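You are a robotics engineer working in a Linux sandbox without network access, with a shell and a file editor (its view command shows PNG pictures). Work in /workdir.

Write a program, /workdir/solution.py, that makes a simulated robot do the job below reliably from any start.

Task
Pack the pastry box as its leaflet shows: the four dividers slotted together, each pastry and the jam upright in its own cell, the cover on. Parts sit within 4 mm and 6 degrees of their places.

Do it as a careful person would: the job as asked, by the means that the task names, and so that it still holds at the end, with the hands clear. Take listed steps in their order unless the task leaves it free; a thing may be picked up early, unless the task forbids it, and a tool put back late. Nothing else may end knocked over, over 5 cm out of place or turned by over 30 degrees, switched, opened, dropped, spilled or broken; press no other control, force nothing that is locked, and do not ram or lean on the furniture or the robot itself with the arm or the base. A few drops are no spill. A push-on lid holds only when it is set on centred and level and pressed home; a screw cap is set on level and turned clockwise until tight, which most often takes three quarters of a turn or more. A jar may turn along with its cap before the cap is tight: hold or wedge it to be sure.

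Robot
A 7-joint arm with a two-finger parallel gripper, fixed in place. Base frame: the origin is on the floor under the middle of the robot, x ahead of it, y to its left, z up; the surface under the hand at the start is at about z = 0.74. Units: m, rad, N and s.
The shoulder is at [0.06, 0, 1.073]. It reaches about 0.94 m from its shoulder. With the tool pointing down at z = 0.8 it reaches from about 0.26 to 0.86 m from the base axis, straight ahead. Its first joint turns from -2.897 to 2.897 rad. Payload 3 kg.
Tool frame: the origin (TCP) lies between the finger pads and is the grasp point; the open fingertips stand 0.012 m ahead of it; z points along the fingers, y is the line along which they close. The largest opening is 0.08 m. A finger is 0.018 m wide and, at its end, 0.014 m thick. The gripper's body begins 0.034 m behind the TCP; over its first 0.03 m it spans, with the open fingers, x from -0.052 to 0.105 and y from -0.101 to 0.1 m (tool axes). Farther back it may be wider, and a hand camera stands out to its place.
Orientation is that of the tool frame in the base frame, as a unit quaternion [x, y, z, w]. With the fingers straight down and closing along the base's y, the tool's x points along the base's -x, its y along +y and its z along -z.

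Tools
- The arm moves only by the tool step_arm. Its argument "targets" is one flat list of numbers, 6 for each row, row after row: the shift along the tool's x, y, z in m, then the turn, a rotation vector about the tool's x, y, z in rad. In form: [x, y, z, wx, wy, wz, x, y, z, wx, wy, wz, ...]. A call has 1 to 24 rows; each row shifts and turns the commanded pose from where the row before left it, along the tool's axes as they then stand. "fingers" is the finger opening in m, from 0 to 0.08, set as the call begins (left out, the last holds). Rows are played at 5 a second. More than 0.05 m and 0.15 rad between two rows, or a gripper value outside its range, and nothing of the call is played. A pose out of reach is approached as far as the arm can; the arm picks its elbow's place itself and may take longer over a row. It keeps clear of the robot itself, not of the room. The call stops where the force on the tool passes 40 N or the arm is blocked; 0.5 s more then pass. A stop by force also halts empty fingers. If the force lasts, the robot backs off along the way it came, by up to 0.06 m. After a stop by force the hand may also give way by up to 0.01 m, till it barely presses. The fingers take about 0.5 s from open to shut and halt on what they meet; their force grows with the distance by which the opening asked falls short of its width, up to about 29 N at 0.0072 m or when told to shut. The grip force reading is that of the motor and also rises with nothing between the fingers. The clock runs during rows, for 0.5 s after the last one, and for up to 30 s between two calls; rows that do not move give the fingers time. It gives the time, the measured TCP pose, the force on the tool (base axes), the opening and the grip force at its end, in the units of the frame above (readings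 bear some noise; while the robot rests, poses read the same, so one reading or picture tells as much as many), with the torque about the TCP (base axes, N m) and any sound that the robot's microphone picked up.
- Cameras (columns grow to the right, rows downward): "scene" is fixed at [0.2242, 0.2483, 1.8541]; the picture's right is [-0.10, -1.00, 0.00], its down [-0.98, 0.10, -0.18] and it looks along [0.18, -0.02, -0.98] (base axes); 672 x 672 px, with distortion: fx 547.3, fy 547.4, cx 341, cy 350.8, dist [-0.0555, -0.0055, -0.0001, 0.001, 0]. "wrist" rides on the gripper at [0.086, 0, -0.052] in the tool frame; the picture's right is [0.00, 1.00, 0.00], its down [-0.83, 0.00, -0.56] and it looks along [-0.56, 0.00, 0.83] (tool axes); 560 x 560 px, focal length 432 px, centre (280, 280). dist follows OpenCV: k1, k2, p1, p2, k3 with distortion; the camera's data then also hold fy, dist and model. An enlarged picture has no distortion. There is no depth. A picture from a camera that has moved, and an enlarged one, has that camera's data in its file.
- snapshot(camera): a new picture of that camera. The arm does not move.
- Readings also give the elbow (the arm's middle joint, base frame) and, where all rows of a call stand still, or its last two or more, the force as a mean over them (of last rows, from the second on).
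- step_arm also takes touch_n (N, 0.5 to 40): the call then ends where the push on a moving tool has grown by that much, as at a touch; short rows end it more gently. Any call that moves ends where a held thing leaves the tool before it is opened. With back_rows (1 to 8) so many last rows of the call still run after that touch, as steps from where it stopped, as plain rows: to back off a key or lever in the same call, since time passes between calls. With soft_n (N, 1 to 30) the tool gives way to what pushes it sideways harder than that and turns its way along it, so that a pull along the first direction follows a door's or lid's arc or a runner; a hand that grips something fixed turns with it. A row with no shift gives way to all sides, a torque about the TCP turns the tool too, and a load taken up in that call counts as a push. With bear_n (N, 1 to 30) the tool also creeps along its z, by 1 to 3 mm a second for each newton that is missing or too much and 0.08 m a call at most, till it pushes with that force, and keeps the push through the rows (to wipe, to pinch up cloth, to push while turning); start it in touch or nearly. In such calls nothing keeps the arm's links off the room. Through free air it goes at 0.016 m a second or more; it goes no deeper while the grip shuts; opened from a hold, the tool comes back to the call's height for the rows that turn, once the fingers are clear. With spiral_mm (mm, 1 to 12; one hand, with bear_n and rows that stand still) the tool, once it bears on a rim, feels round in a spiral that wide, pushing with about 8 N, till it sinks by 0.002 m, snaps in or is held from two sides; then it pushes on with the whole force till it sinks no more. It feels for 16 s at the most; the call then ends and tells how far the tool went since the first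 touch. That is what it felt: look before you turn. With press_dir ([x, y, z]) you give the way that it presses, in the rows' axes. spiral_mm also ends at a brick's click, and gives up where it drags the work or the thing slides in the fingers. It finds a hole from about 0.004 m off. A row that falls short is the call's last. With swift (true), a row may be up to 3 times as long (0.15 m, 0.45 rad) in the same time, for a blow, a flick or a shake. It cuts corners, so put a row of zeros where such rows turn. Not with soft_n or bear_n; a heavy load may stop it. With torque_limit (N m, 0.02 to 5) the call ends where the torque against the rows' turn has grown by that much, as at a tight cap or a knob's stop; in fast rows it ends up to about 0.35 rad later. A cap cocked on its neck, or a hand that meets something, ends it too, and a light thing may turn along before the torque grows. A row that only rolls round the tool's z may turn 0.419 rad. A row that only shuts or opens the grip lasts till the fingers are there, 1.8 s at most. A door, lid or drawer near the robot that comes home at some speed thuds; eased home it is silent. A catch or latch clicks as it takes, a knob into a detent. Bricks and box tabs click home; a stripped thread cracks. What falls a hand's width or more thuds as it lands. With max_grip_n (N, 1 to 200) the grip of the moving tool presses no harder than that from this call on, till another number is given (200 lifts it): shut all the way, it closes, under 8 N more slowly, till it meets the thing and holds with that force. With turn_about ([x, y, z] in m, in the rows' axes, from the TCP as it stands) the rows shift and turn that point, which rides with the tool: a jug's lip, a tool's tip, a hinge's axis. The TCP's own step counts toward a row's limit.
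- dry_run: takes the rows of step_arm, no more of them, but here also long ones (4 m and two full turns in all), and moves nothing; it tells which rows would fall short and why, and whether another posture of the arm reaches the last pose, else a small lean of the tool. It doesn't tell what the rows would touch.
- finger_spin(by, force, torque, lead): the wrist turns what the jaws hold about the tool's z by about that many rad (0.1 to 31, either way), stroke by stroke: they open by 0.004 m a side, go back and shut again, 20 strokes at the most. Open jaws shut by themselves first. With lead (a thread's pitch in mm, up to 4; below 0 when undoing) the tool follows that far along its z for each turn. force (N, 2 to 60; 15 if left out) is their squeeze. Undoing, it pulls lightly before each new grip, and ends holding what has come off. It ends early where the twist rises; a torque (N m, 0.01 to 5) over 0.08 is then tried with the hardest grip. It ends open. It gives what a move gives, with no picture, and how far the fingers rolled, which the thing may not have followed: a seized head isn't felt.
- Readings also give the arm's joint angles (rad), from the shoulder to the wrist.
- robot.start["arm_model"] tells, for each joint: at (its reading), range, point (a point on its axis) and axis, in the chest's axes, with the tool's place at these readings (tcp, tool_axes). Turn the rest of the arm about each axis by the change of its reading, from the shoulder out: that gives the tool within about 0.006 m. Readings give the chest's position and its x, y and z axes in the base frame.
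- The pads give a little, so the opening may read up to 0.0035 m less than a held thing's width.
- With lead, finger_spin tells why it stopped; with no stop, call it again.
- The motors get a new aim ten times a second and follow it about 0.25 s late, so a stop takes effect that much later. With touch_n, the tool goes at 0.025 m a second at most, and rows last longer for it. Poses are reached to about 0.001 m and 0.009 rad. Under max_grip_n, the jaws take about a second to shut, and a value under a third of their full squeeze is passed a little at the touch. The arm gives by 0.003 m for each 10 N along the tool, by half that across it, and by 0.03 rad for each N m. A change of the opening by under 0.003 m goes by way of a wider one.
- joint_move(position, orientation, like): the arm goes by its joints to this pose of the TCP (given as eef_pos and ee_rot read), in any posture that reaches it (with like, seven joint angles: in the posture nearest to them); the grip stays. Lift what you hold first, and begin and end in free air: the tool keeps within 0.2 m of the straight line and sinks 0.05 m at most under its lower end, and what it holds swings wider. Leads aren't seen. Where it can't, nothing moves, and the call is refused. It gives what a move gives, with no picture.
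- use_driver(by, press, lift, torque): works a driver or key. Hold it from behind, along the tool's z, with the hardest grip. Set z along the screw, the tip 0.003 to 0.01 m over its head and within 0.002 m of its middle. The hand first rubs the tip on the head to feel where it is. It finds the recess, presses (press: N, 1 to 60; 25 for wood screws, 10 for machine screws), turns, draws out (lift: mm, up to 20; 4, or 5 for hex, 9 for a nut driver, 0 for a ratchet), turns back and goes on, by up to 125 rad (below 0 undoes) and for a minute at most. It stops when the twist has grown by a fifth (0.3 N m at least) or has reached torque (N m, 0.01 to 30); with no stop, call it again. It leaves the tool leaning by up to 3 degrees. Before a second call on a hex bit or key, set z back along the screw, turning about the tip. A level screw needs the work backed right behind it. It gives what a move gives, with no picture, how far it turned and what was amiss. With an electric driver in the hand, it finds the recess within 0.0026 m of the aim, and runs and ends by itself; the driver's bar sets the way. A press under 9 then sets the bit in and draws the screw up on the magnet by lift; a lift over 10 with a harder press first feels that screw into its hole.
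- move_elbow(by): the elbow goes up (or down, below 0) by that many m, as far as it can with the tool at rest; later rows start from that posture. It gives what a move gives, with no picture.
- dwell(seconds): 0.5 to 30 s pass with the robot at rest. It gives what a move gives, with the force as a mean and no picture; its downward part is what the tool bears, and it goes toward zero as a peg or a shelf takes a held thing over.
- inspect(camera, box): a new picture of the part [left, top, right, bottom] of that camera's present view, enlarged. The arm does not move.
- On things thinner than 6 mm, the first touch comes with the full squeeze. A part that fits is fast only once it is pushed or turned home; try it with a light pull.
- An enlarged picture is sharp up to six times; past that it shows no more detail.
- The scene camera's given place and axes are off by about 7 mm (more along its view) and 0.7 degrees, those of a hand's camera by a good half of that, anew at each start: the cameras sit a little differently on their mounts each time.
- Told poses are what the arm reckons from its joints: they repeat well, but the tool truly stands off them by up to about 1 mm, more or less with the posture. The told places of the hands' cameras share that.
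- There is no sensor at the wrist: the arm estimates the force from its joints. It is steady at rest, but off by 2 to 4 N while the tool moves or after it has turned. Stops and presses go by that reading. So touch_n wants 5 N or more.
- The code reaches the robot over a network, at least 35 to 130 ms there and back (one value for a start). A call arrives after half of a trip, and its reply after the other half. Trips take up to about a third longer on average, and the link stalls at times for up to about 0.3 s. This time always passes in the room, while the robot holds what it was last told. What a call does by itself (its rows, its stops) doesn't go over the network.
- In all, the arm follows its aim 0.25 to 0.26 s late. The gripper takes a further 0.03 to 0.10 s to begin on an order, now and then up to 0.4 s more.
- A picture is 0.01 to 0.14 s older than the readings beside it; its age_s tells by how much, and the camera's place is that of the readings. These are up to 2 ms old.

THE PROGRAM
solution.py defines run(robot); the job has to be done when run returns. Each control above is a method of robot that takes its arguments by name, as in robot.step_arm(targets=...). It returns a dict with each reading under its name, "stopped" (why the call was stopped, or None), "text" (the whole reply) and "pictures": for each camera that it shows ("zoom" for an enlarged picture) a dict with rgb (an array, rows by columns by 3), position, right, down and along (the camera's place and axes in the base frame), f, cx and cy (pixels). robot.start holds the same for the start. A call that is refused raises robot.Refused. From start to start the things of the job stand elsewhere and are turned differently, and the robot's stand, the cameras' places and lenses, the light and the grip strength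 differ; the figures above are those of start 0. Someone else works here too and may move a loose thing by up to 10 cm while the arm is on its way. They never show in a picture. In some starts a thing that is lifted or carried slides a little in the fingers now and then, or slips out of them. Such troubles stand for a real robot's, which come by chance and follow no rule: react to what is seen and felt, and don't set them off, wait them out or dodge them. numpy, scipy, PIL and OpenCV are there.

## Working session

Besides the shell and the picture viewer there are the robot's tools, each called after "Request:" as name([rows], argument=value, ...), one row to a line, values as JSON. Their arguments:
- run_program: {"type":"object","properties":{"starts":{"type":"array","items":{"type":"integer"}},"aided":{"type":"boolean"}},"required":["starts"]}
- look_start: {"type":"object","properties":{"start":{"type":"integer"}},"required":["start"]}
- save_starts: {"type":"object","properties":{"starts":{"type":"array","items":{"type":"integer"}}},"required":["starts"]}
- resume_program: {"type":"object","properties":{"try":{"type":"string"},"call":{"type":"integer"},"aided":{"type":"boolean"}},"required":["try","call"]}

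Start 0 reads:
t: 0.0
eef_pos: [0.4178, 0.0308, 1.0192]
ee_rot: [0.0, 1.0, 0.0, 0.0]
wrist_force: [0.0, 0.0, 0.0]
moment: [0.0, 0.0, 0.0]
finger_gap: 0.08
finger_force: 0.0
joint angles: [0.086, -0.524, 0.0, 2.731, 0.0, 0.935, 0.086]
elbow: [-0.0259, -0.007, 1.388]
chest position: [-0.0001, -0.0, 1.0731]
chest axes: [[1.0, 0.0, 0.0], [0.0, 1.0, 0.0], [0.0, 0.0, 1.0]]
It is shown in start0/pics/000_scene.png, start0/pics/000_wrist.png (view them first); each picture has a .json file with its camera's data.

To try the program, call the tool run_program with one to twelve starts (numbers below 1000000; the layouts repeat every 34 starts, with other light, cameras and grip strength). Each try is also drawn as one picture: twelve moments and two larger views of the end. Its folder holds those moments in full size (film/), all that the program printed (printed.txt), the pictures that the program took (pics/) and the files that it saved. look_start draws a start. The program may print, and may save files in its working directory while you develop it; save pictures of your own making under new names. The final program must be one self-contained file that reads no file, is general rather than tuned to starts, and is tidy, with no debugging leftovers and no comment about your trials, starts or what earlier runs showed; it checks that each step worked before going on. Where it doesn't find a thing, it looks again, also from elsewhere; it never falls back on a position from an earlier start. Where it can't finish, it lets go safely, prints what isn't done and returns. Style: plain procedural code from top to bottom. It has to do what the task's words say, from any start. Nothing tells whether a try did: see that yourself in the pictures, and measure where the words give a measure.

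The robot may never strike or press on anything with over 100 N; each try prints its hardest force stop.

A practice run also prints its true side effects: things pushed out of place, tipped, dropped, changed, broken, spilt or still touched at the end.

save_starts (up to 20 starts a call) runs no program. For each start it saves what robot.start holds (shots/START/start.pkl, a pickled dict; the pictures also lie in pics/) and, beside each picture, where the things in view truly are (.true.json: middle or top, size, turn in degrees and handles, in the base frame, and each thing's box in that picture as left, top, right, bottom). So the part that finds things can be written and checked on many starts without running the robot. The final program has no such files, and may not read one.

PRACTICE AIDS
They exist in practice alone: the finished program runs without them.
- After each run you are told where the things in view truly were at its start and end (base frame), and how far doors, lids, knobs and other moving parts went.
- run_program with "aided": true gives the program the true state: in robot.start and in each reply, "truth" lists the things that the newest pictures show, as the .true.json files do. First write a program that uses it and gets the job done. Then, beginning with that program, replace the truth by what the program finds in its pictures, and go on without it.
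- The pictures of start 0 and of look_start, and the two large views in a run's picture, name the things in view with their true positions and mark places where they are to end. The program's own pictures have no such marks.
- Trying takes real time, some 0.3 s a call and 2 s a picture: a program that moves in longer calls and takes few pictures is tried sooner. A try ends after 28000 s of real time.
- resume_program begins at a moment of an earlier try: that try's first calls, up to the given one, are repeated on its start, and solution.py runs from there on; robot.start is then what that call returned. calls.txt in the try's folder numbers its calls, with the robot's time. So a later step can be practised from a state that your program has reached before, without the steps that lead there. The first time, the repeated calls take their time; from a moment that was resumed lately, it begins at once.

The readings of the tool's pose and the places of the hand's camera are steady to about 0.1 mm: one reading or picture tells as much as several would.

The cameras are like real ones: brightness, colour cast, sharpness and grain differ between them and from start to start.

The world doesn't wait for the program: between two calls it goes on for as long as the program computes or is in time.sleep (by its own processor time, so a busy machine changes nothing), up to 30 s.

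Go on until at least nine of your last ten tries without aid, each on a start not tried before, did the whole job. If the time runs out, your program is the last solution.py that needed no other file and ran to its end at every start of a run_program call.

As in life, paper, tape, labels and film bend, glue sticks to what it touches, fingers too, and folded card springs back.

```bash
cd /workdir; ls -laR . | head -50; cat start0/pics/*.json; nproc; free -g; python3 -V; python3 -c "import cv2, scipy, numpy; print(cv2.__version__, scipy.__version__, numpy.__version__)"
```

```text
.:
total 16
drwxr-xr-x  4 agent agent 4096 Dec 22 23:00 .
drwxr-xr-x 22 root  root  4096 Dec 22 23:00 ..
drwxr-xr-x  2 agent agent 4096 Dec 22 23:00 pics
drwxr-xr-x  3 agent agent 4096 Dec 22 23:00 start0

./pics:
total 8
drwxr-xr-x 2 agent agent 4096 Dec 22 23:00 .
drwxr-xr-x 4 agent agent 4096 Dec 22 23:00 ..

./start0:
total 12
drwxr-xr-x 3 agent agent 4096 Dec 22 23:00 .
drwxr-xr-x 4 agent agent 4096 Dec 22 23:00 ..
drwxr-xr-x 2 agent agent 4096 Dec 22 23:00 pics

./start0/pics:
total 1188
drwxr-xr-x 2 agent agent   4096 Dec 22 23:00 .
drwxr-xr-x 3 agent agent   4096 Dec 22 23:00 ..
-rw-r--r-- 1 agent agent    278 Jan  1  1970 000_scene.json
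-rw-r--r-- 1 agent agent 782671 Jan  1  1970 000_scene.png
-rw-r--r-- 1 agent agent    197 Jan  1  1970 000_wrist.json
-rw-r--r-- 1 agent agent 409933 Jan  1  1970 000_wrist.png
{"position": [0.2242, 0.2483, 1.8541], "right": [-0.0985, -0.9951, 0.0], "down": [-0.9791, 0.0969, -0.1787], "along": [0.1778, -0.0176, -0.9839], "f": 547.3, "cx": 341.0, "cy": 350.8, "fy": 547.4, "dist": [-0.0555, -0.0055, -0.0001, 0.001, 0], "model": "radial", "age_s": 0.039}{"position": [0.3307, 0.0314, 1.0706], "right": [0.0004, 1.0, -0.0001], "down": [0.8274, -0.0003, 0.5616], "along": [0.5616, -0.0002, -0.8274], "f": 432.0, "cx": 280.0, "cy": 280.0, "age_s": 0.036}2
               total        used        free      shared  buff/cache   available
Mem:               3           0           3           0           0           3
Swap:              0           0           0
Python 3.13.15
4.12.0 1.16.1 2.3.5
```

View /workdir/start0/pics/000_scene.png

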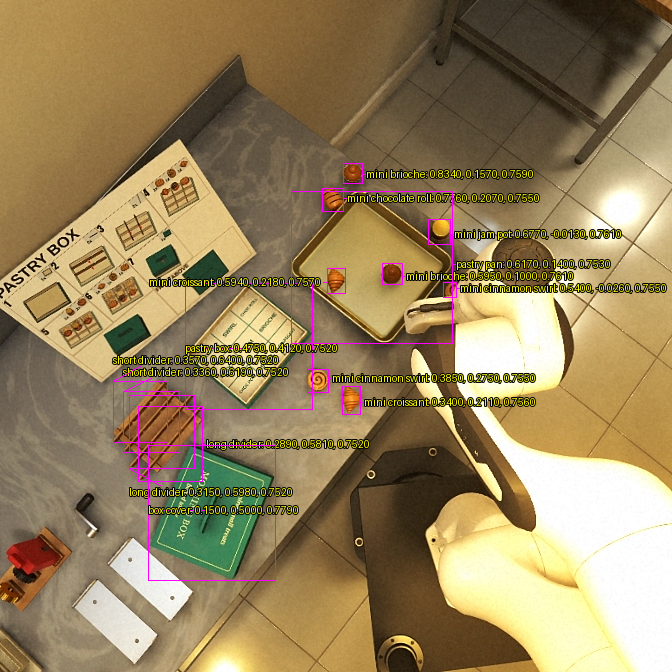

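View /workdir/start0/pics/000_wrist.png

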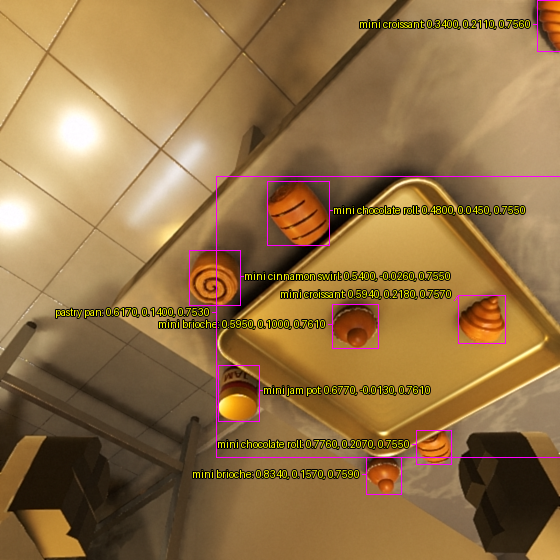

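Request:
save_starts(starts=[0,1,2,3,4,5,6,7,8,9,10,11,12,13,14,15,16,17,18,19])

```text
shots/0: start.pkl, pics/000_scene.true.json, pics/000_wrist.true.json
shots/1: start.pkl, pics/000_scene.true.json, pics/000_wrist.true.json
shots/2: start.pkl, pics/000_scene.true.json, pics/000_wrist.true.json
shots/3: start.pkl, pics/000_scene.true.json, pics/000_wrist.true.json
shots/4: start.pkl, pics/000_scene.true.json, pics/000_wrist.true.json
shots/5: start.pkl, pics/000_scene.true.json, pics/000_wrist.true.json
shots/6: start.pkl, pics/000_scene.true.json, pics/000_wrist.true.json
shots/7: start.pkl, pics/000_scene.true.json, pics/000_wrist.true.json
shots/8: start.pkl, pics/000_scene.true.json, pics/000_wrist.true.json
shots/9: start.pkl, pics/000_scene.true.json, pics/000_wrist.true.json
shots/10: start.pkl, pics/000_scene.true.json, pics/000_wrist.true.json
shots/11: start.pkl, pics/000_scene.true.json, pics/000_wrist.true.json
shots/12: start.pkl, pics/000_scene.true.json, pics/000_wrist.true.json
shots/13: start.pkl, pics/000_scene.true.json, pics/000_wrist.true.json
shots/14: start.pkl, pics/000_scene.true.json, pics/000_wrist.true.json
shots/15: start.pkl, pics/000_scene.true.json, pics/000_wrist.true.json
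shots/16: start.pkl, pics/000_scene.true.json, pics/000_wrist.true.json
shots/17: start.pkl, pics/000_scene.true.json, pics/000_wrist.true.json
shots/18: start.pkl, pics/000_scene.true.json, pics/000_wrist.true.json
shots/19: start.pkl, pics/000_scene.true.json, pics/000_wrist.true.json
```

Request:
look_start(start=1)

```text
t: 0.0
eef_pos: [0.3999, 0.2588, 1.05]
ee_rot: [-0.001, 1.0, 0.0, 0.0]
wrist_force: [0.0, 0.0, 0.0]
moment: [0.0, 0.0, 0.0]
finger_gap: 0.0801
finger_force: 0.1
joint angles: [0.649, -0.339, 0.002, 2.491, 0.0, 0.99, 0.649]
elbow: [0.0381, -0.0161, 1.3981]
chest position: [0.0, 0.0, 1.073]
chest axes: [[1.0, 0.0, 0.0], [0.0, 1.0, 0.0], [0.0, 0.0, 1.0]]
pictures: runs/002_start1/pics/000_scene.png, runs/002_start1/pics/000_wrist.png
```

```bash
cd /workdir; ls -R shots/0; cat shots/0/pics/000_scene.true.json | python3 -m json.tool --compact | head -c 9000; echo; python3 -c "
import pickle
s=pickle.load(open('shots/0/start.pkl','rb'))
for k,v in s.items():
    if k=='pictures':
        for c,p in v.items(): print(c,{a:(b if a!='rgb' else b.shape) for a,b in p.items()})
    else: print(k,repr(v))
"
```

```text
shots/0:
pics
start.pkl

shots/0/pics:
000_scene.json
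000_scene.png
000_scene.true.json
000_wrist.json
000_wrist.png
000_wrist.true.json
{"time_s":0.0,"things":[{"name":"pastry box","centre":[0.475,0.412,0.752],"size":[0.204,0.174,0.025],"yaw":-45.0,"tilt":0,"foot_top_z":[0.74,0.765],"box":[185,283,312,409]},{"name":"long divider","centre":[0.289,0.581,0.752],"size":[0.184,0.003,0.02],"yaw":-45.0,"tilt":0,"foot_top_z":[0.742,0.762],"box":[138,406,202,481]},{"name":"short divider","centre":[0.336,0.619,0.752],"size":[0.154,0.003,0.02],"yaw":-45.0,"tilt":180,"foot_top_z":[0.742,0.762],"box":[123,391,179,452]},{"name":"long divider","centre":[0.315,0.598,0.752],"size":[0.184,0.003,0.02],"yaw":-45.0,"tilt":0,"foot_top_z":[0.742,0.762],"box":[129,395,194,468]},{"name":"short divider","centre":[0.357,0.64,0.752],"size":[0.154,0.003,0.02],"yaw":-45.0,"tilt":180,"foot_top_z":[0.742,0.762],"box":[113,381,167,442]},{"name":"mini chocolate roll","centre":[0.48,0.045,0.755],"size":[0.048,0.038,0.031],"yaw":37.0,"tilt":0,"foot_top_z":[0.74,0.771]},{"name":"mini cinnamon swirl","centre":[0.385,0.275,0.755],"size":[0.042,0.042,0.03],"yaw":16.0,"tilt":0,"foot_top_z":[0.74,0.77],"box":[307,369,328,392]},{"name":"mini croissant","centre":[0.34,0.211,0.756],"size":[0.055,0.038,0.032],"yaw":-3.0,"tilt":0,"foot_top_z":[0.74,0.772],"box":[342,386,360,414]},{"name":"mini brioche","centre":[0.834,0.157,0.759],"size":[0.042,0.042,0.039],"yaw":75.0,"tilt":0,"foot_top_z":[0.74,0.779],"box":[343,163,362,183]},{"name":"mini jam pot","centre":[0.677,-0.013,0.761],"size":[0.04,0.04,0.042],"yaw":-83.0,"tilt":0,"foot_top_z":[0.74,0.782],"box":[428,219,450,244]},{"name":"mini brioche","centre":[0.595,0.1,0.761],"size":[0.042,0.042,0.039],"yaw":8.0,"tilt":0,"foot_top_z":[0.741,0.78],"box":[382,263,402,284]},{"name":"mini croissant","centre":[0.594,0.218,0.757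],"size":[0.055,0.038,0.032],"yaw":-6.0,"tilt":0,"foot_top_z":[0.741,0.773],"box":[327,268,345,293]},{"name":"mini cinnamon swirl","centre":[0.54,-0.026,0.755],"size":[0.042,0.042,0.03],"yaw":-25.0,"tilt":0,"foot_top_z":[0.74,0.77],"box":[443,282,456,297]},{"name":"mini chocolate roll","centre":[0.776,0.207,0.755],"size":[0.048,0.038,0.031],"yaw":-155.0,"tilt":0,"foot_top_z":[0.74,0.771],"box":[322,188,343,211]},{"name":"box cover","centre":[0.15,0.5,0.779],"size":[0.2,0.17,0.078],"yaw":154.0,"tilt":0,"foot_top_z":[0.74,0.818],"box":[148,445,275,580]},{"name":"pastry pan","centre":[0.617,0.14,0.753],"size":[0.244,0.27,0.025],"yaw":-45.0,"tilt":0,"foot_top_z":[0.74,0.765],"box":[291,191,452,343]}]}

stopped None
text 't: 0.0\neef_pos: [0.4178, 0.0308, 1.0192]\nee_rot: [0.0, 1.0, 0.0, 0.0]\nwrist_force: [0.0, 0.0, 0.0]\nmoment: [0.0, 0.0, 0.0]\nfinger_gap: 0.08\nfinger_force: 0.0\njoint angles: [0.086, -0.524, 0.0, 2.731, 0.0, 0.935, 0.086]\nelbow: [-0.0259, -0.007, 1.388]\nchest position: [-0.0001, -0.0, 1.0731]\nchest axes: [[1.0, 0.0, 0.0], [0.0, 1.0, 0.0], [0.0, 0.0, 1.0]]'
t 0.0
eef_pos [0.4178, 0.0308, 1.0192]
ee_rot [0.0, 1.0, 0.0, 0.0]
wrist_force [0.0, 0.0, 0.0]
moment [0.0, 0.0, 0.0]
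finger_gap 0.08
finger_force 0.0
joint angles [0.086, -0.524, 0.0, 2.731, 0.0, 0.935, 0.086]
elbow [-0.0259, -0.007, 1.388]
chest position [-0.0001, -0.0, 1.0731]
chest axes [[1.0, 0.0, 0.0], [0.0, 1.0, 0.0], [0.0, 0.0, 1.0]]
scene {'position': array([0.2242, 0.2483, 1.8541]), 'right': array([-0.0985, -0.9951,  0.    ]), 'down': array([-0.9791,  0.0969, -0.1787]), 'along': array([ 0.1778, -0.0176, -0.9839]), 'f': 547.3, 'cx': 341.0, 'cy': 350.8, 'fy': 547.4, 'dist': array([-0.0555, -0.0055, -0.0001,  0.001 ,  0.    ]), 'model': 'radial', 'age_s': 0.039, 'rgb': (672, 672, 3)}
wrist {'position': array([0.3307, 0.0314, 1.0706]), 'right': array([ 4.e-04,  1.e+00, -1.e-04]), 'down': array([ 8.274e-01, -3.000e-04,  5.616e-01]), 'along': array([ 5.616e-01, -2.000e-04, -8.274e-01]), 'f': 432.0, 'cx': 280.0, 'cy': 280.0, 'age_s': 0.036, 'rgb': (560, 560, 3)}
arm_model {'at': [0.08535, -0.5243, 0.0007, 2.73057, 0.00017, 0.93567, 0.0857], 'range': [[-2.86234, 2.86234], [-1.72788, 1.72788], [-2.86234, 2.86234], [0.10472, 3.03687], [-2.86234, 2.86234], [-0.57596, 3.12414], [-3.64774, 2.07694]], 'point': [[0.06, 0.0, 0.0], [0.06, 0.0, 0.0], [-0.0976, -0.0135, 0.2736], [-0.0264, -0.0074, 0.3149], [0.3302, 0.0233, 0.1533], [0.3302, 0.0233, 0.1533], [0.4179, 0.0309, 0.0462]], 'axis': [[0.0, 0.0, 1.0], [-0.0853, 0.9964, 0.0], [-0.4987, -0.0427, 0.8657], [-0.0858, 0.9963, -0.0003], [0.8018, 0.0689, -0.5937], [-0.0857, 0.9963, -0.0001], [-0.0005, -0.0002, -1.0]], 'slides': [False, False, False, False, False, False, False], 'tcp': [0.4178, 0.0308, -0.0538], 'tool_axes': [[-1.0, -0.0002, 0.0005], [-0.0002, 1.0, -0.0002], [-0.0005, -0.0002, -1.0]]}
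```

View /workdir/runs/002_start1/pics/000_scene.png

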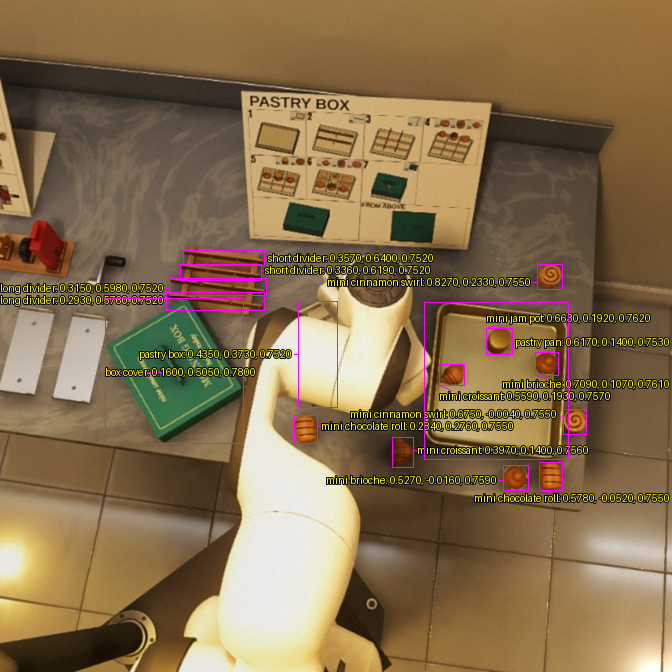

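View /workdir/runs/002_start1/pics/000_wrist.png

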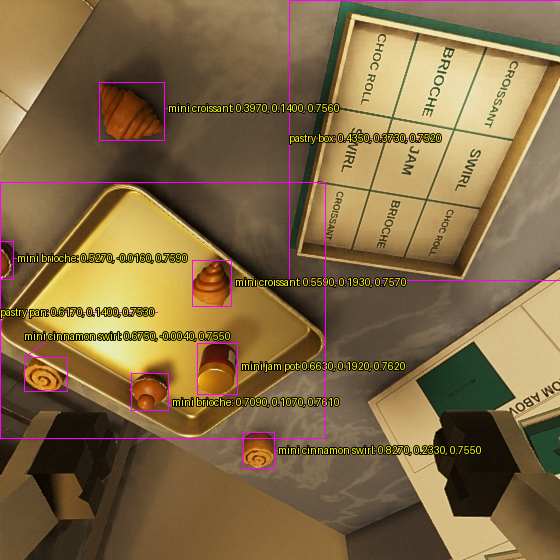

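```bash
cd /workdir; mkdir -p dev view; python3 -c "
import pickle, numpy as np, json, cv2
for cam in ['scene','wrist']:
  for g in range(2):
    ims=[]
    for i in range(2+g*9,11+g*9):
        s=pickle.load(open(f'shots/{i}/start.pkl','rb'))
        im=cv2.resize(s['pictures'][cam]['rgb'],(560,560),interpolation=cv2.INTER_AREA).copy()
        cv2.putText(im,str(i),(10,30),0,1,(255,0,0),2)
        ims.append(im)
    m=np.vstack([np.hstack(ims[r*3:r*3+3]) for r in range(3)])
    cv2.imwrite(f'view/m_{cam}{g}.png',m[:,:,::-1])
for i in range(20):
    s=pickle.load(open(f'shots/{i}/start.pkl','rb'))
    print(i,s['eef_pos'],s['ee_rot'],s['chest position'],s['pictures']['scene']['position'],s['pictures']['scene']['f'],s['pictures']['wrist']['f'],s['pictures']['wrist'].get('dist'))
    t=json.load(open(f'shots/{i}/pics/000_scene.true.json'))
    for th in t['things']:
        if not th['name'].startswith('mini'): print('    ',th['name'],th['centre'],th['size'],th['yaw'],th['tilt'],th['foot_top_z'], [k for k in th if k not in ('name','centre','size','yaw','tilt','foot_top_z','box')])
"
```

```text
0 [0.4178, 0.0308, 1.0192] [0.0, 1.0, 0.0, 0.0] [-0.0001, -0.0, 1.0731] [0.2242 0.2483 1.8541] 547.3 432.0 None
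     pastry box [0.475, 0.412, 0.752] [0.204, 0.174, 0.025] -45.0 0 [0.74, 0.765] []
     long divider [0.289, 0.581, 0.752] [0.184, 0.003, 0.02] -45.0 0 [0.742, 0.762] []
     short divider [0.336, 0.619, 0.752] [0.154, 0.003, 0.02] -45.0 180 [0.742, 0.762] []
     long divider [0.315, 0.598, 0.752] [0.184, 0.003, 0.02] -45.0 0 [0.742, 0.762] []
     short divider [0.357, 0.64, 0.752] [0.154, 0.003, 0.02] -45.0 180 [0.742, 0.762] []
     box cover [0.15, 0.5, 0.779] [0.2, 0.17, 0.078] 154.0 0 [0.74, 0.818] []
     pastry pan [0.617, 0.14, 0.753] [0.244, 0.27, 0.025] -45.0 0 [0.74, 0.765] []
1 [0.3999, 0.2588, 1.05] [-0.001, 1.0, 0.0, 0.0] [0.0, 0.0, 1.073] [0.1653 0.025  2.1475] 785.4 432.0 None
     pastry box [0.435, 0.373, 0.752] [0.204, 0.174, 0.025] -10.0 0 [0.74, 0.765] []
     long divider [0.293, 0.576, 0.752] [0.184, 0.003, 0.02] -45.0 0 [0.742, 0.762] []
     short divider [0.336, 0.619, 0.752] [0.154, 0.003, 0.02] -45.0 180 [0.742, 0.762] []
     long divider [0.315, 0.598, 0.752] [0.184, 0.003, 0.02] -45.0 0 [0.742, 0.762] []
     short divider [0.357, 0.64, 0.752] [0.154, 0.003, 0.02] -45.0 180 [0.742, 0.762] []
     box cover [0.16, 0.505, 0.78] [0.2, 0.17, 0.078] 85.0 0 [0.74, 0.82] []
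     pastry pan [0.617, 0.14, 0.753] [0.244, 0.27, 0.025] -45.0 0 [0.74, 0.765] []
2 [0.1062, 0.4516, 0.9756] [0.0, 1.0, 0.0, 0.0] [0.0001, -0.0001, 1.073] [ 0.5892 -0.4124  1.4078] 702.9 432.0 None
     pastry box [0.427, 0.41, 0.752] [0.204, 0.174, 0.025] -44.0 0 [0.74, 0.765] []
     long divider [0.293, 0.647, 0.752] [0.184, 0.003, 0.02] -45.0 0 [0.742, 0.762] []
     short divider [0.336, 0.689, 0.752] [0.154, 0.003, 0.02] -45.0 180 [0.742, 0.762] []
     long divider [0.428, 0.67, 0.75] [0.184, 0.003, 0.02] -45.0 0 [0.74, 0.76] []
     short divider [0.357, 0.711, 0.752] [0.154, 0.003, 0.02] -45.0 180 [0.742, 0.762] []
     box cover [0.166, 0.562, 0.779] [0.2, 0.17, 0.078] 116.0 0 [0.74, 0.818] []
     feed shelf [0.03, 0.709, 0.75] [0.164, 0.07, 0.02] 45.0 0 [0.74, 0.76] []
3 [0.1262, 0.3788, 1.012] [0.0, 1.0, 0.0, 0.0] [0.0001, -0.0, 1.073] [0.1386 0.2557 1.7981] 680.0 432.0 None
     pastry box [0.407, 0.383, 0.752] [0.204, 0.174, 0.025] -47.0 0 [0.74, 0.765] []
     long divider [0.251, 0.566, 0.75] [0.184, 0.003, 0.02] -47.0 0 [0.74, 0.76] []
     short divider [0.336, 0.619, 0.752] [0.154, 0.003, 0.02] -45.0 180 [0.742, 0.762] []
     long divider [0.315, 0.598, 0.752] [0.184, 0.003, 0.02] -45.0 0 [0.742, 0.762] []
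     short divider [0.357, 0.64, 0.752] [0.154, 0.003, 0.02] -45.0 180 [0.742, 0.762] []
     box cover [0.153, 0.483, 0.779] [0.2, 0.17, 0.078] -37.0 0 [0.74, 0.818] []
     feed shelf [0.03, 0.638, 0.75] [0.164, 0.07, 0.02] 45.0 0 [0.74, 0.76] []
4 [0.27, 0.4048, 1.0134] [0.0, 1.0, 0.0, 0.0] [-0.0001, -0.0002, 1.073] [ 0.2131 -0.0186  2.1031] 778.8 432.0 None
     pastry box [0.239, 0.438, 0.752] [0.204, 0.174, 0.025] 72.0 0 [0.74, 0.765] []
     long divider [0.114, 0.719, 0.75] [0.184, 0.003, 0.02] -43.0 0 [0.74, 0.76] []
     short divider [0.194, 0.76, 0.752] [0.154, 0.003, 0.02] -45.0 180 [0.742, 0.762] []
     long divider [0.173, 0.739, 0.752] [0.184, 0.003, 0.02] -45.0 0 [0.742, 0.762] []
     short divider [0.216, 0.781, 0.752] [0.154, 0.003, 0.02] -45.0 180 [0.742, 0.762] []
     box cover [-0.021, 0.663, 0.779] [0.2, 0.17, 0.078] 46.0 0 [0.74, 0.818] []
     pastry pan [0.475, 0.281, 0.753] [0.244, 0.27, 0.025] -45.0 0 [0.74, 0.765] []
5 [0.4008, 0.3904, 0.9915] [-0.001, 1.0, 0.0, 0.0] [-0.0001, -0.0001, 1.0729] [-0.0128  0.2869  2.1633] 877.2 432.0 None
     pastry box [0.297, 0.45, 0.752] [0.204, 0.174, 0.025] 71.0 0 [0.74, 0.765] []
     long divider [0.223, 0.718, 0.752] [0.184, 0.003, 0.02] -45.0 0 [0.742, 0.762] []
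     short divider [0.265, 0.76, 0.752] [0.154, 0.003, 0.02] -45.0 180 [0.742, 0.762] []
     long divider [0.244, 0.739, 0.752] [0.184, 0.003, 0.02] -45.0 0 [0.742, 0.762] []
     short divider [0.286, 0.781, 0.752] [0.154, 0.003, 0.02] -45.0 180 [0.742, 0.762] []
     box cover [0.088, 0.636, 0.779] [0.2, 0.17, 0.078] -27.0 0 [0.74, 0.818] []
     pastry pan [0.546, 0.281, 0.753] [0.244, 0.27, 0.025] -45.0 0 [0.74, 0.765] []
     leaflet [0.58, 0.703, 0.873] [0.42, 0.193, 0.265] -41.0 0 [0.74, 1.005] []
6 [0.4098, 0.1904, 1.0214] [0.0, 1.0, 0.0, 0.0] [0.0, -0.0001, 1.0731] [0.0732 0.5076 1.7805] 580.5 432.0 None
     pastry box [0.391, 0.476, 0.752] [0.204, 0.174, 0.025] 29.0 0 [0.74, 0.765] []
     long divider [0.262, 0.678, 0.752] [0.184, 0.003, 0.02] -45.0 0 [0.742, 0.762] []
     short divider [0.301, 0.725, 0.752] [0.154, 0.003, 0.02] -45.0 180 [0.742, 0.762] []
     long divider [0.279, 0.704, 0.752] [0.184, 0.003, 0.02] -45.0 0 [0.742, 0.762] []
     short divider [0.322, 0.746, 0.752] [0.154, 0.003, 0.02] -45.0 180 [0.742, 0.762] []
     box cover [0.121, 0.594, 0.779] [0.2, 0.17, 0.078] -148.0 0 [0.74, 0.818] []
     pastry pan [0.581, 0.246, 0.753] [0.244, 0.27, 0.025] -45.0 0 [0.74, 0.765] []
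7 [0.4075, 0.1832, 1.0232] [0.0, 1.0, 0.0, 0.0] [-0.0002, 0.0, 1.073] [0.298  0.0651 1.7711] 572.1 432.0 None
     pastry box [0.401, 0.339, 0.752] [0.204, 0.174, 0.025] -129.0 0 [0.74, 0.765] []
     long divider [0.293, 0.647, 0.752] [0.184, 0.003, 0.02] -45.0 0 [0.742, 0.762] []
     short divider [0.336, 0.689, 0.752] [0.154, 0.003, 0.02] -45.0 180 [0.742, 0.762] []
     long divider [0.315, 0.668, 0.752] [0.184, 0.003, 0.02] -45.0 0 [0.742, 0.762] []
     short divider [0.357, 0.711, 0.752] [0.154, 0.003, 0.02] -45.0 180 [0.742, 0.762] []
     box cover [0.186, 0.524, 0.779] [0.2, 0.17, 0.078] -90.0 0 [0.74, 0.818] []
     pastry pan [0.617, 0.211, 0.753] [0.244, 0.27, 0.025] -45.0 0 [0.74, 0.765] []
8 [0.5006, 0.0395, 0.9854] [0.0, 1.0, 0.0, 0.0] [-0.0003, -0.0001, 1.0732] [ 0.4899 -0.0082  1.8074] 663.5 432.0 None
     pastry box [0.417, 0.25, 0.752] [0.204, 0.174, 0.025] 129.0 0 [0.74, 0.765] []
     long divider [0.33, 0.49, 0.75] [0.184, 0.003, 0.02] -44.0 0 [0.74, 0.76] []
     short divider [0.371, 0.583, 0.752] [0.154, 0.003, 0.02] -45.0 180 [0.742, 0.762] []
     long divider [0.35, 0.562, 0.752] [0.184, 0.003, 0.02] -45.0 0 [0.742, 0.762] []
     short divider [0.392, 0.605, 0.752] [0.154, 0.003, 0.02] -45.0 180 [0.742, 0.762] []
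     box cover [0.219, 0.45, 0.779] [0.2, 0.17, 0.078] -45.0 0 [0.74, 0.818] []
     pastry pan [0.652, 0.105, 0.753] [0.244, 0.27, 0.025] -45.0 0 [0.74, 0.765] []
9 [0.2078, 0.3537, 1.058] [0.0, 1.0, 0.0, 0.0] [0.0001, -0.0001, 1.0728] [ 0.3903 -0.1205  1.7705] 694.3 432.0 None
     pastry box [0.428, 0.357, 0.752] [0.204, 0.174, 0.025] -42.0 0 [0.74, 0.765] []
     long divider [0.293, 0.576, 0.752] [0.184, 0.003, 0.02] -45.0 0 [0.742, 0.762] []
     short divider [0.336, 0.619, 0.752] [0.154, 0.003, 0.02] -45.0 180 [0.742, 0.762] []
     long divider [0.315, 0.598, 0.752] [0.184, 0.003, 0.02] -45.0 0 [0.742, 0.762] []
     short divider [0.357, 0.64, 0.752] [0.154, 0.003, 0.02] -45.0 180 [0.742, 0.762] []
     box cover [0.21, 0.47, 0.779] [0.2, 0.17, 0.078] 31.0 0 [0.74, 0.818] []
10 [0.0398, 0.3935, 1.0129] [0.0, 1.0, -0.001, 0.0] [-0.0, 0.0, 1.073] [0.1833 0.2212 1.8609] 649.5 432.0 None
     pastry box [0.322, 0.485, 0.752] [0.204, 0.174, 0.025] 58.0 0 [0.74, 0.765] []
     long divider [0.152, 0.718, 0.752] [0.184, 0.003, 0.02] -45.0 0 [0.742, 0.762] []
     short divider [0.194, 0.76, 0.752] [0.154, 0.003, 0.02] -45.0 180 [0.742, 0.762] []
     long divider [0.318, 0.725, 0.75] [0.184, 0.003, 0.02] -43.0 0 [0.74, 0.76] []
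     short divider [0.216, 0.781, 0.752] [0.154, 0.003, 0.02] -45.0 180 [0.742, 0.762] []
     box cover [0.062, 0.576, 0.779] [0.2, 0.17, 0.078] -165.0 0 [0.74, 0.818] []
11 [0.306, 0.3447, 0.993] [0.0, 1.0, 0.0, 0.0] [0.0001, 0.0001, 1.073] [0.1062 0.1313 2.1382] 720.7 432.0 None
     pastry box [0.26, 0.585, 0.752] [0.204, 0.174, 0.025] -146.0 0 [0.74, 0.765] []
     long divider [0.152, 0.788, 0.752] [0.184, 0.003, 0.02] -45.0 0 [0.742, 0.762] []
     short divider [0.194, 0.831, 0.752] [0.154, 0.003, 0.02] -45.0 180 [0.742, 0.762] []
     long divider [0.173, 0.81, 0.752] [0.184, 0.003, 0.02] -45.0 0 [0.742, 0.762] []
     short divider [0.216, 0.852, 0.752] [0.154, 0.003, 0.02] -45.0 180 [0.742, 0.762] []
     box cover [-0.005, 0.723, 0.779] [0.2, 0.17, 0.078] -155.0 0 [0.74, 0.818] []
     pastry pan [0.475, 0.352, 0.753] [0.244, 0.27, 0.025] -45.0 0 [0.74, 0.765] []
12 [0.4796, 0.0729, 1.0633] [0.0, 1.0, 0.0, 0.001] [0.0002, 0.0001, 1.0729] [0.1561 0.4204 1.7833] 636.5 432.0 None
     pastry box [0.467, 0.375, 0.752] [0.204, 0.174, 0.025] -45.0 0 [0.74, 0.765] []
     long divider [0.305, 0.584, 0.75] [0.184, 0.003, 0.02] -45.0 0 [0.74, 0.76] []
     short divider [0.371, 0.654, 0.752] [0.154, 0.003, 0.02] -45.0 180 [0.742, 0.762] []
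     long divider [0.35, 0.633, 0.752] [0.184, 0.003, 0.02] -45.0 0 [0.742, 0.762] []
     short divider [0.392, 0.675, 0.752] [0.154, 0.003, 0.02] -45.0 180 [0.742, 0.762] []
     box cover [0.226, 0.485, 0.779] [0.2, 0.17, 0.078] -130.0 0 [0.74, 0.818] []
     pastry pan [0.652, 0.175, 0.753] [0.244, 0.27, 0.025] -45.0 0 [0.74, 0.765] []
13 [0.2591, 0.4217, 1.0723] [0.0, 1.0, 0.0, 0.0] [0.0002, -0.0001, 1.0729] [ 0.3378 -0.0444  1.837 ] 639.1 432.0 None
     pastry box [0.52, 0.364, 0.752] [0.204, 0.174, 0.025] -33.0 0 [0.74, 0.765] []
     long divider [0.335, 0.576, 0.75] [0.184, 0.003, 0.02] -46.0 0 [0.74, 0.76] []
     short divider [0.407, 0.619, 0.752] [0.154, 0.003, 0.02] -45.0 180 [0.742, 0.762] []
     long divider [0.37, 0.613, 0.752] [0.184, 0.003, 0.02] -45.0 0 [0.742, 0.762] []
     short divider [0.428, 0.64, 0.752] [0.154, 0.003, 0.02] -45.0 180 [0.742, 0.762] []
     box cover [0.236, 0.499, 0.779] [0.2, 0.17, 0.078] -59.0 0 [0.74, 0.818] []
     feed shelf [0.1, 0.638, 0.75] [0.164, 0.07, 0.02] 45.0 0 [0.74, 0.76] []
14 [0.2159, 0.4057, 0.9768] [0.001, 1.0, 0.0, 0.0] [0.0001, 0.0001, 1.0729] [0.2198 0.029  2.1843] 840.1 432.0 None
     pastry box [0.413, 0.502, 0.752] [0.204, 0.174, 0.025] -38.0 0 [0.74, 0.765] []
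     long divider [0.203, 0.606, 0.75] [0.184, 0.003, 0.02] -54.0 0 [0.74, 0.76] []
     short divider [0.265, 0.689, 0.752] [0.154, 0.003, 0.02] -45.0 180 [0.742, 0.762] []
     long divider [0.217, 0.693, 0.752] [0.184, 0.003, 0.02] -49.0 0 [0.741, 0.762] []
     short divider [0.286, 0.711, 0.752] [0.154, 0.003, 0.02] -45.0 180 [0.742, 0.762] []
     box cover [0.097, 0.519, 0.779] [0.2, 0.17, 0.078] -49.0 0 [0.74, 0.818] []
     pastry pan [0.546, 0.211, 0.753] [0.244, 0.27, 0.025] -45.0 0 [0.74, 0.765] []
15 [0.5462, 0.0691, 0.9805] [0.001, 1.0, 0.0, 0.0] [-0.0001, -0.0001, 1.0729] [0.2647 0.261  1.8426] 641.1 432.0 None
     pastry box [0.446, 0.399, 0.752] [0.204, 0.174, 0.025] -45.0 0 [0.74, 0.765] []
     long divider [0.329, 0.612, 0.752] [0.184, 0.003, 0.02] -45.0 0 [0.742, 0.762] []
     short divider [0.371, 0.654, 0.752] [0.154, 0.003, 0.02] -45.0 180 [0.742, 0.762] []
     long divider [0.35, 0.633, 0.752] [0.184, 0.003, 0.02] -45.0 0 [0.742, 0.762] []
     short divider [0.392, 0.675, 0.752] [0.154, 0.003, 0.02] -45.0 180 [0.742, 0.762] []
     box cover [0.209, 0.525, 0.779] [0.2, 0.17, 0.078] 129.0 0 [0.74, 0.818] []
     pastry pan [0.652, 0.175, 0.753] [0.244, 0.27, 0.025] -45.0 0 [0.74, 0.765] []
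16 [0.0922, 0.3813, 1.0342] [0.0, 1.0, 0.0, 0.0] [-0.0001, -0.0001, 1.0729] [0.064  0.4758 1.7636] 593.3 432.0 None
     pastry box [0.502, 0.401, 0.752] [0.204, 0.174, 0.025] -47.0 0 [0.74, 0.765] []
     long divider [0.329, 0.612, 0.752] [0.184, 0.003, 0.02] -45.0 0 [0.742, 0.762] []
     short divider [0.371, 0.654, 0.752] [0.154, 0.003, 0.02] -45.0 180 [0.742, 0.762] []
     long divider [0.35, 0.633, 0.752] [0.184, 0.003, 0.02] -45.0 0 [0.742, 0.762] []
     short divider [0.392, 0.675, 0.752] [0.154, 0.003, 0.02] -45.0 180 [0.742, 0.762] []
     box cover [0.209, 0.549, 0.779] [0.2, 0.17, 0.078] -129.0 0 [0.74, 0.818] []
     feed shelf [0.065, 0.673, 0.75] [0.164, 0.07, 0.02] 45.0 0 [0.74, 0.76] []
17 [0.5445, -0.0281, 0.9912] [0.0, 1.0, 0.0, 0.0] [0.0001, 0.0, 1.073] [0.3505 0.2189 1.8484] 600.8 432.0 None
     pastry box [0.57, 0.477, 0.752] [0.204, 0.174, 0.025] -20.0 0 [0.74, 0.765] []
     long divider [0.4, 0.682, 0.752] [0.184, 0.003, 0.02] -45.0 0 [0.742, 0.762] []
     short divider [0.442, 0.725, 0.752] [0.154, 0.003, 0.02] -45.0 180 [0.742, 0.762] []
     long divider [0.421, 0.704, 0.752] [0.184, 0.003, 0.02] -45.0 0 [0.742, 0.762] []
     short divider [0.463, 0.746, 0.752] [0.154, 0.003, 0.02] -45.0 180 [0.742, 0.762] []
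     box cover [0.274, 0.591, 0.779] [0.2, 0.17, 0.078] 115.0 0 [0.74, 0.818] []
     pastry pan [0.723, 0.246, 0.753] [0.244, 0.27, 0.025] -45.0 0 [0.74, 0.765] []
18 [0.5081, 0.2349, 1.0106] [0.0, 1.0, 0.0, 0.0] [0.0002, -0.0001, 1.073] [0.3528 0.1551 1.8052] 659.4 432.0 None
     pastry box [0.534, 0.235, 0.752] [0.204, 0.174, 0.025] 92.0 0 [0.74, 0.765] []
     long divider [0.615, 0.5, 0.752] [0.184, 0.003, 0.02] -90.0 0 [0.742, 0.762] []
     short divider [0.675, 0.5, 0.752] [0.154, 0.003, 0.02] -90.0 180 [0.742, 0.762] []
     long divider [0.645, 0.5, 0.752] [0.184, 0.003, 0.02] -90.0 0 [0.742, 0.762] []
     short divider [0.705, 0.5, 0.752] [0.154, 0.003, 0.02] -90.0 180 [0.742, 0.762] []
     box cover [0.478, 0.466, 0.779] [0.2, 0.17, 0.078] 4.0 0 [0.74, 0.818] []
     pastry pan [0.525, -0.022, 0.753] [0.244, 0.27, 0.025] -90.0 0 [0.74, 0.765] []
19 [0.452, 0.2179, 1.0598] [0.0, 1.0, 0.001, 0.001] [0.0, 0.0001, 1.073] [0.3635 0.2803 1.7695] 575.7 432.0 None
     pastry box [0.553, 0.384, 0.752] [0.204, 0.174, 0.025] -48.0 0 [0.74, 0.765] []
     long divider [0.451, 0.598, 0.75] [0.184, 0.003, 0.02] -44.0 0 [0.74, 0.76] []
     short divider [0.513, 0.654, 0.752] [0.154, 0.003, 0.02] -45.0 180 [0.742, 0.762] []
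     long divider [0.491, 0.633, 0.752] [0.184, 0.003, 0.02] -45.0 0 [0.742, 0.762] []
     short divider [0.534, 0.675, 0.752] [0.154, 0.003, 0.02] -45.0 180 [0.742, 0.762] []
     box cover [0.353, 0.527, 0.779] [0.2, 0.17, 0.078] 125.0 0 [0.74, 0.818] []
```

View /workdir/view/m_scene0.png

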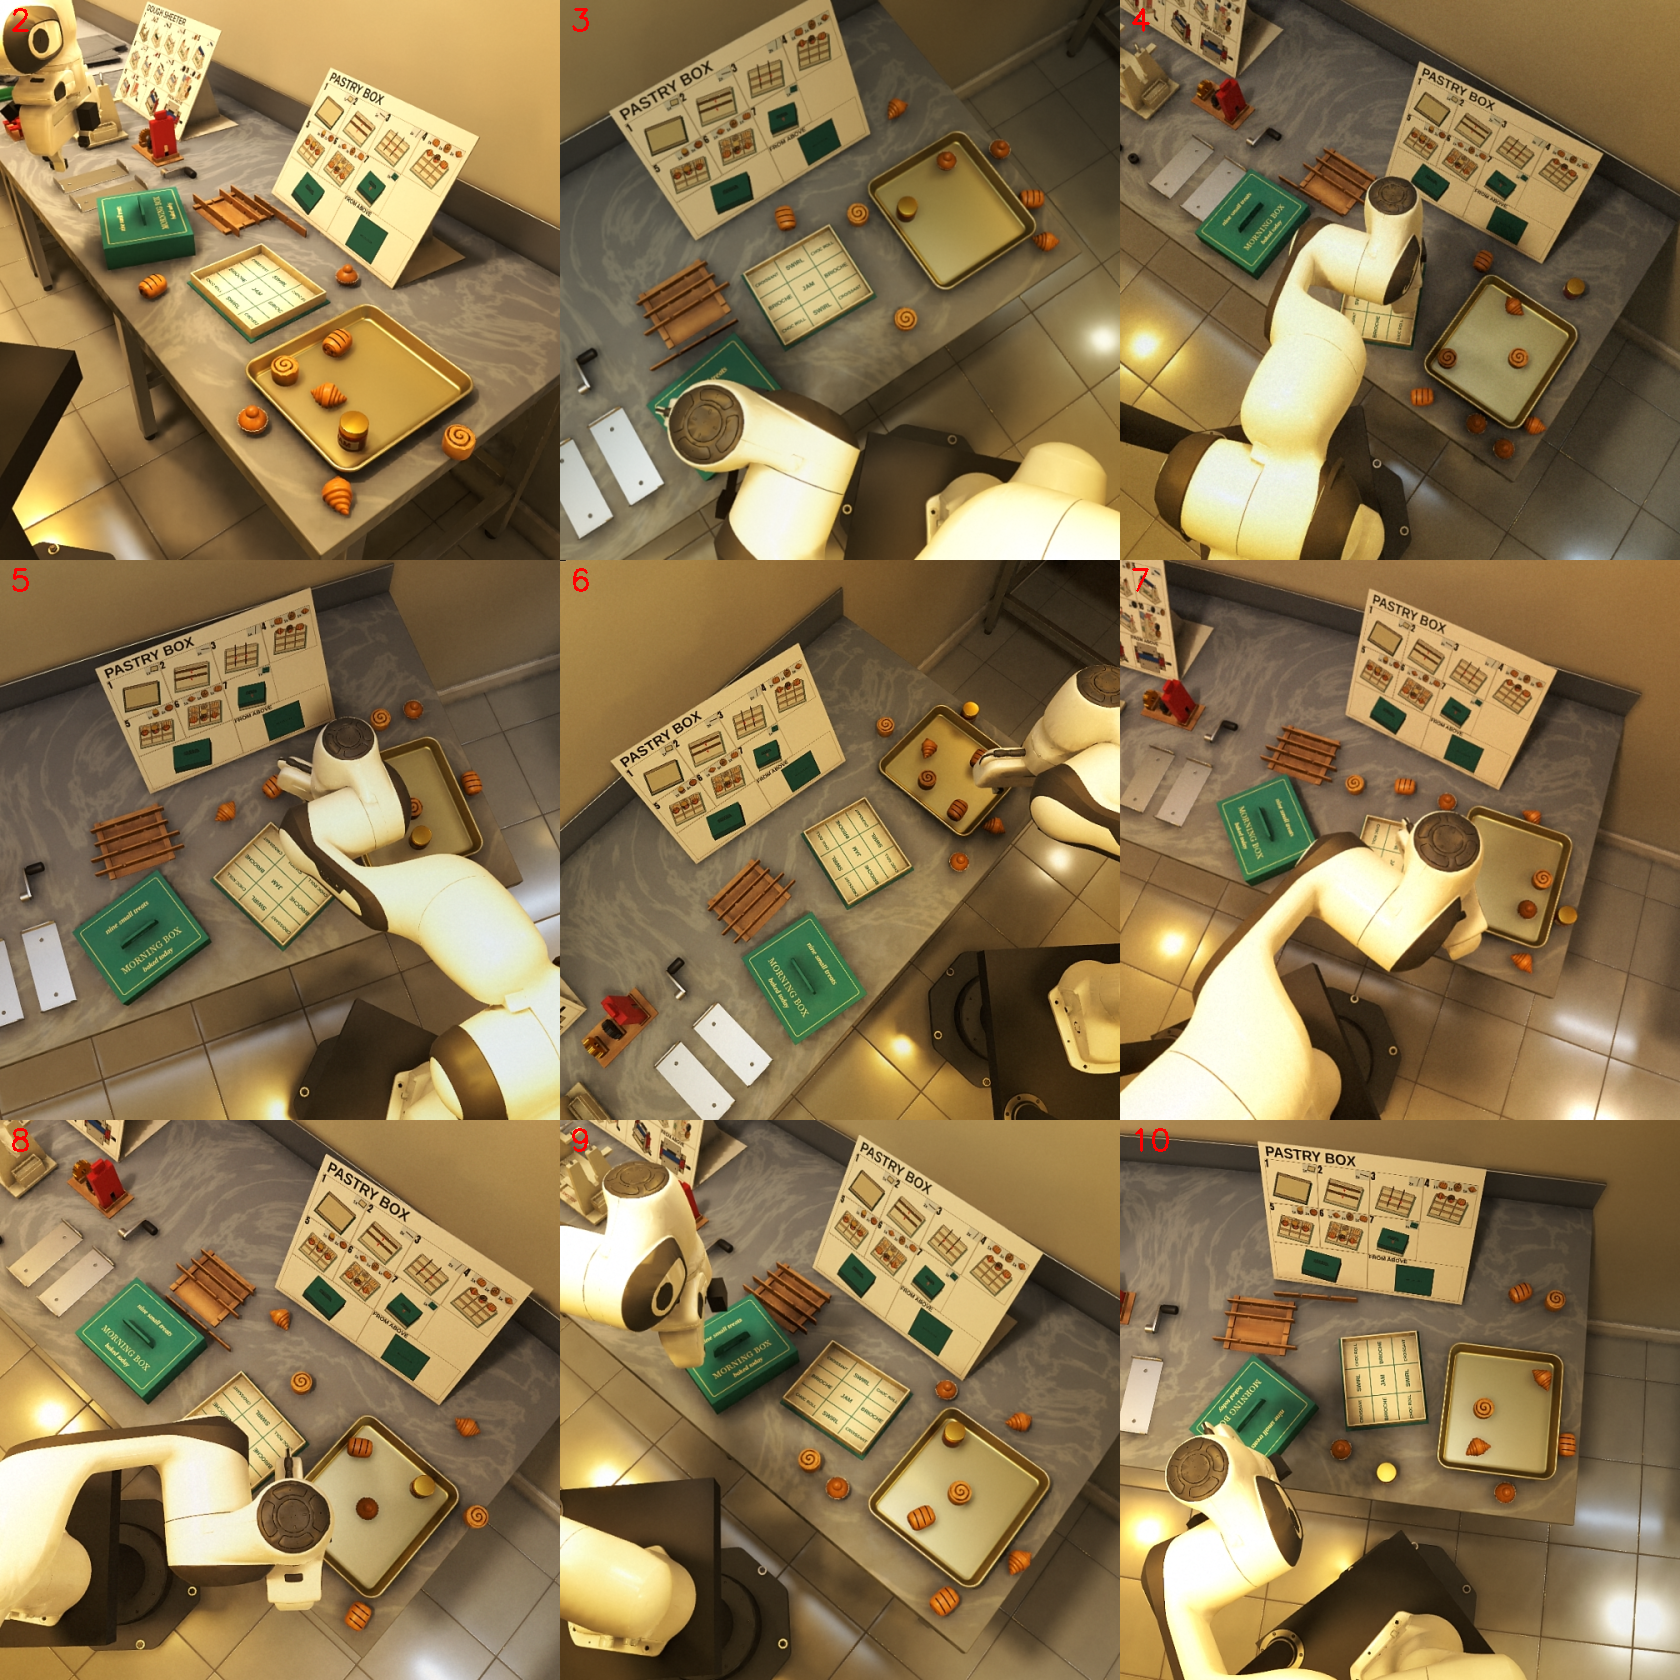

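Request:
save_starts(starts=[20,21,22,23,24,25,26,27,28,29,30,31,32,33])

```text
shots/20: start.pkl, pics/000_scene.true.json, pics/000_wrist.true.json
shots/21: start.pkl, pics/000_scene.true.json, pics/000_wrist.true.json
shots/22: start.pkl, pics/000_scene.true.json, pics/000_wrist.true.json
shots/23: start.pkl, pics/000_scene.true.json, pics/000_wrist.true.json
shots/24: start.pkl, pics/000_scene.true.json, pics/000_wrist.true.json
shots/25: start.pkl, pics/000_scene.true.json, pics/000_wrist.true.json
shots/26: start.pkl, pics/000_scene.true.json, pics/000_wrist.true.json
shots/27: start.pkl, pics/000_scene.true.json, pics/000_wrist.true.json
shots/28: start.pkl, pics/000_scene.true.json, pics/000_wrist.true.json
shots/29: start.pkl, pics/000_scene.true.json, pics/000_wrist.true.json
shots/30: start.pkl, pics/000_scene.true.json, pics/000_wrist.true.json
shots/31: start.pkl, pics/000_scene.true.json, pics/000_wrist.true.json
shots/32: start.pkl, pics/000_scene.true.json, pics/000_wrist.true.json
shots/33: start.pkl, pics/000_scene.true.json, pics/000_wrist.true.json
```

```bash
cd /workdir; cat > solution.py <<'EOF'
import numpy as np, pickle, time
from scipy.spatial.transform import Rotation as Rot
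def down(yaw):
    c,s=np.cos(yaw),np.sin(yaw)
    return np.array([[-c,-s,0],[-s,c,0],[0,0,-1.]])
def run(robot):
    print([m for m in dir(robot) if not m.startswith('_')])
    st=[robot.start]
    def go(p,R,**k):
        r=st[0]
        p0=np.array(r['eef_pos']);R0=Rot.from_quat(r['ee_rot']).as_matrix()
        rv=Rot.from_matrix(R0.T@R).as_rotvec()
        n=int(max(np.linalg.norm(p-p0)/0.045,np.linalg.norm(rv)/0.14,1)+1)
        rows=[]
        for i in range(n):
            Ri=R0@Rot.from_rotvec(rv*i/n).as_matrix()
            rows.append(list(Ri.T@(p-p0)/n)+list(rv/n))
        for a in range(0,n,24):
            t=time.time()
            st[0]=robot.step_arm(targets=[float(x) for row in rows[a:a+24] for x in row],**k)
            print(time.time()-t, st[0]['text'], list(st[0].get('pictures',{}).keys()))
    def look(target,yaw,dist,pitch=0.0):
        R=down(yaw)@Rot.from_rotvec([0,pitch,0]).as_matrix()
        al=R@np.array([-0.5616,0,0.8274])
        cam=np.array(target)-al*dist
        go(cam-R@np.array([0.086,0,-0.052]),R)
        t=time.time()
        r=robot.snapshot(camera='wrist')
        print('snap',time.time()-t,r['text'],r.keys())
    a=np.radians(45)
    look([0.61,0.60,0.87],a,0.42,-0.3)
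    for box in ([0,100,280,380],[280,100,560,380],[100,100,240,240],[220,100,360,240],[340,100,480,240],[100,220,240,360],[220,220,360,360]):
        r=robot.inspect(camera='wrist',box=box)
        z=r['pictures']['zoom'];print({k:(v if k!='rgb' else v.shape) for k,v in z.items()})
    look([0.475,0.412,0.75],a,0.25)
    look([0.475,0.412,0.75],a,0.25,0.596)
    look([0.32,0.61,0.75],a,0.2)
    look([0.32,0.61,0.75],a,0.22,0.596)
    look([0.32,0.61,0.75],a+1.57,0.2)
    look([0.15,0.5,0.79],a+1,0.28)
    print(robot.dry_run(targets=[0,0,0.1,0,0,0]))
EOF
```

```text
(no output)
```

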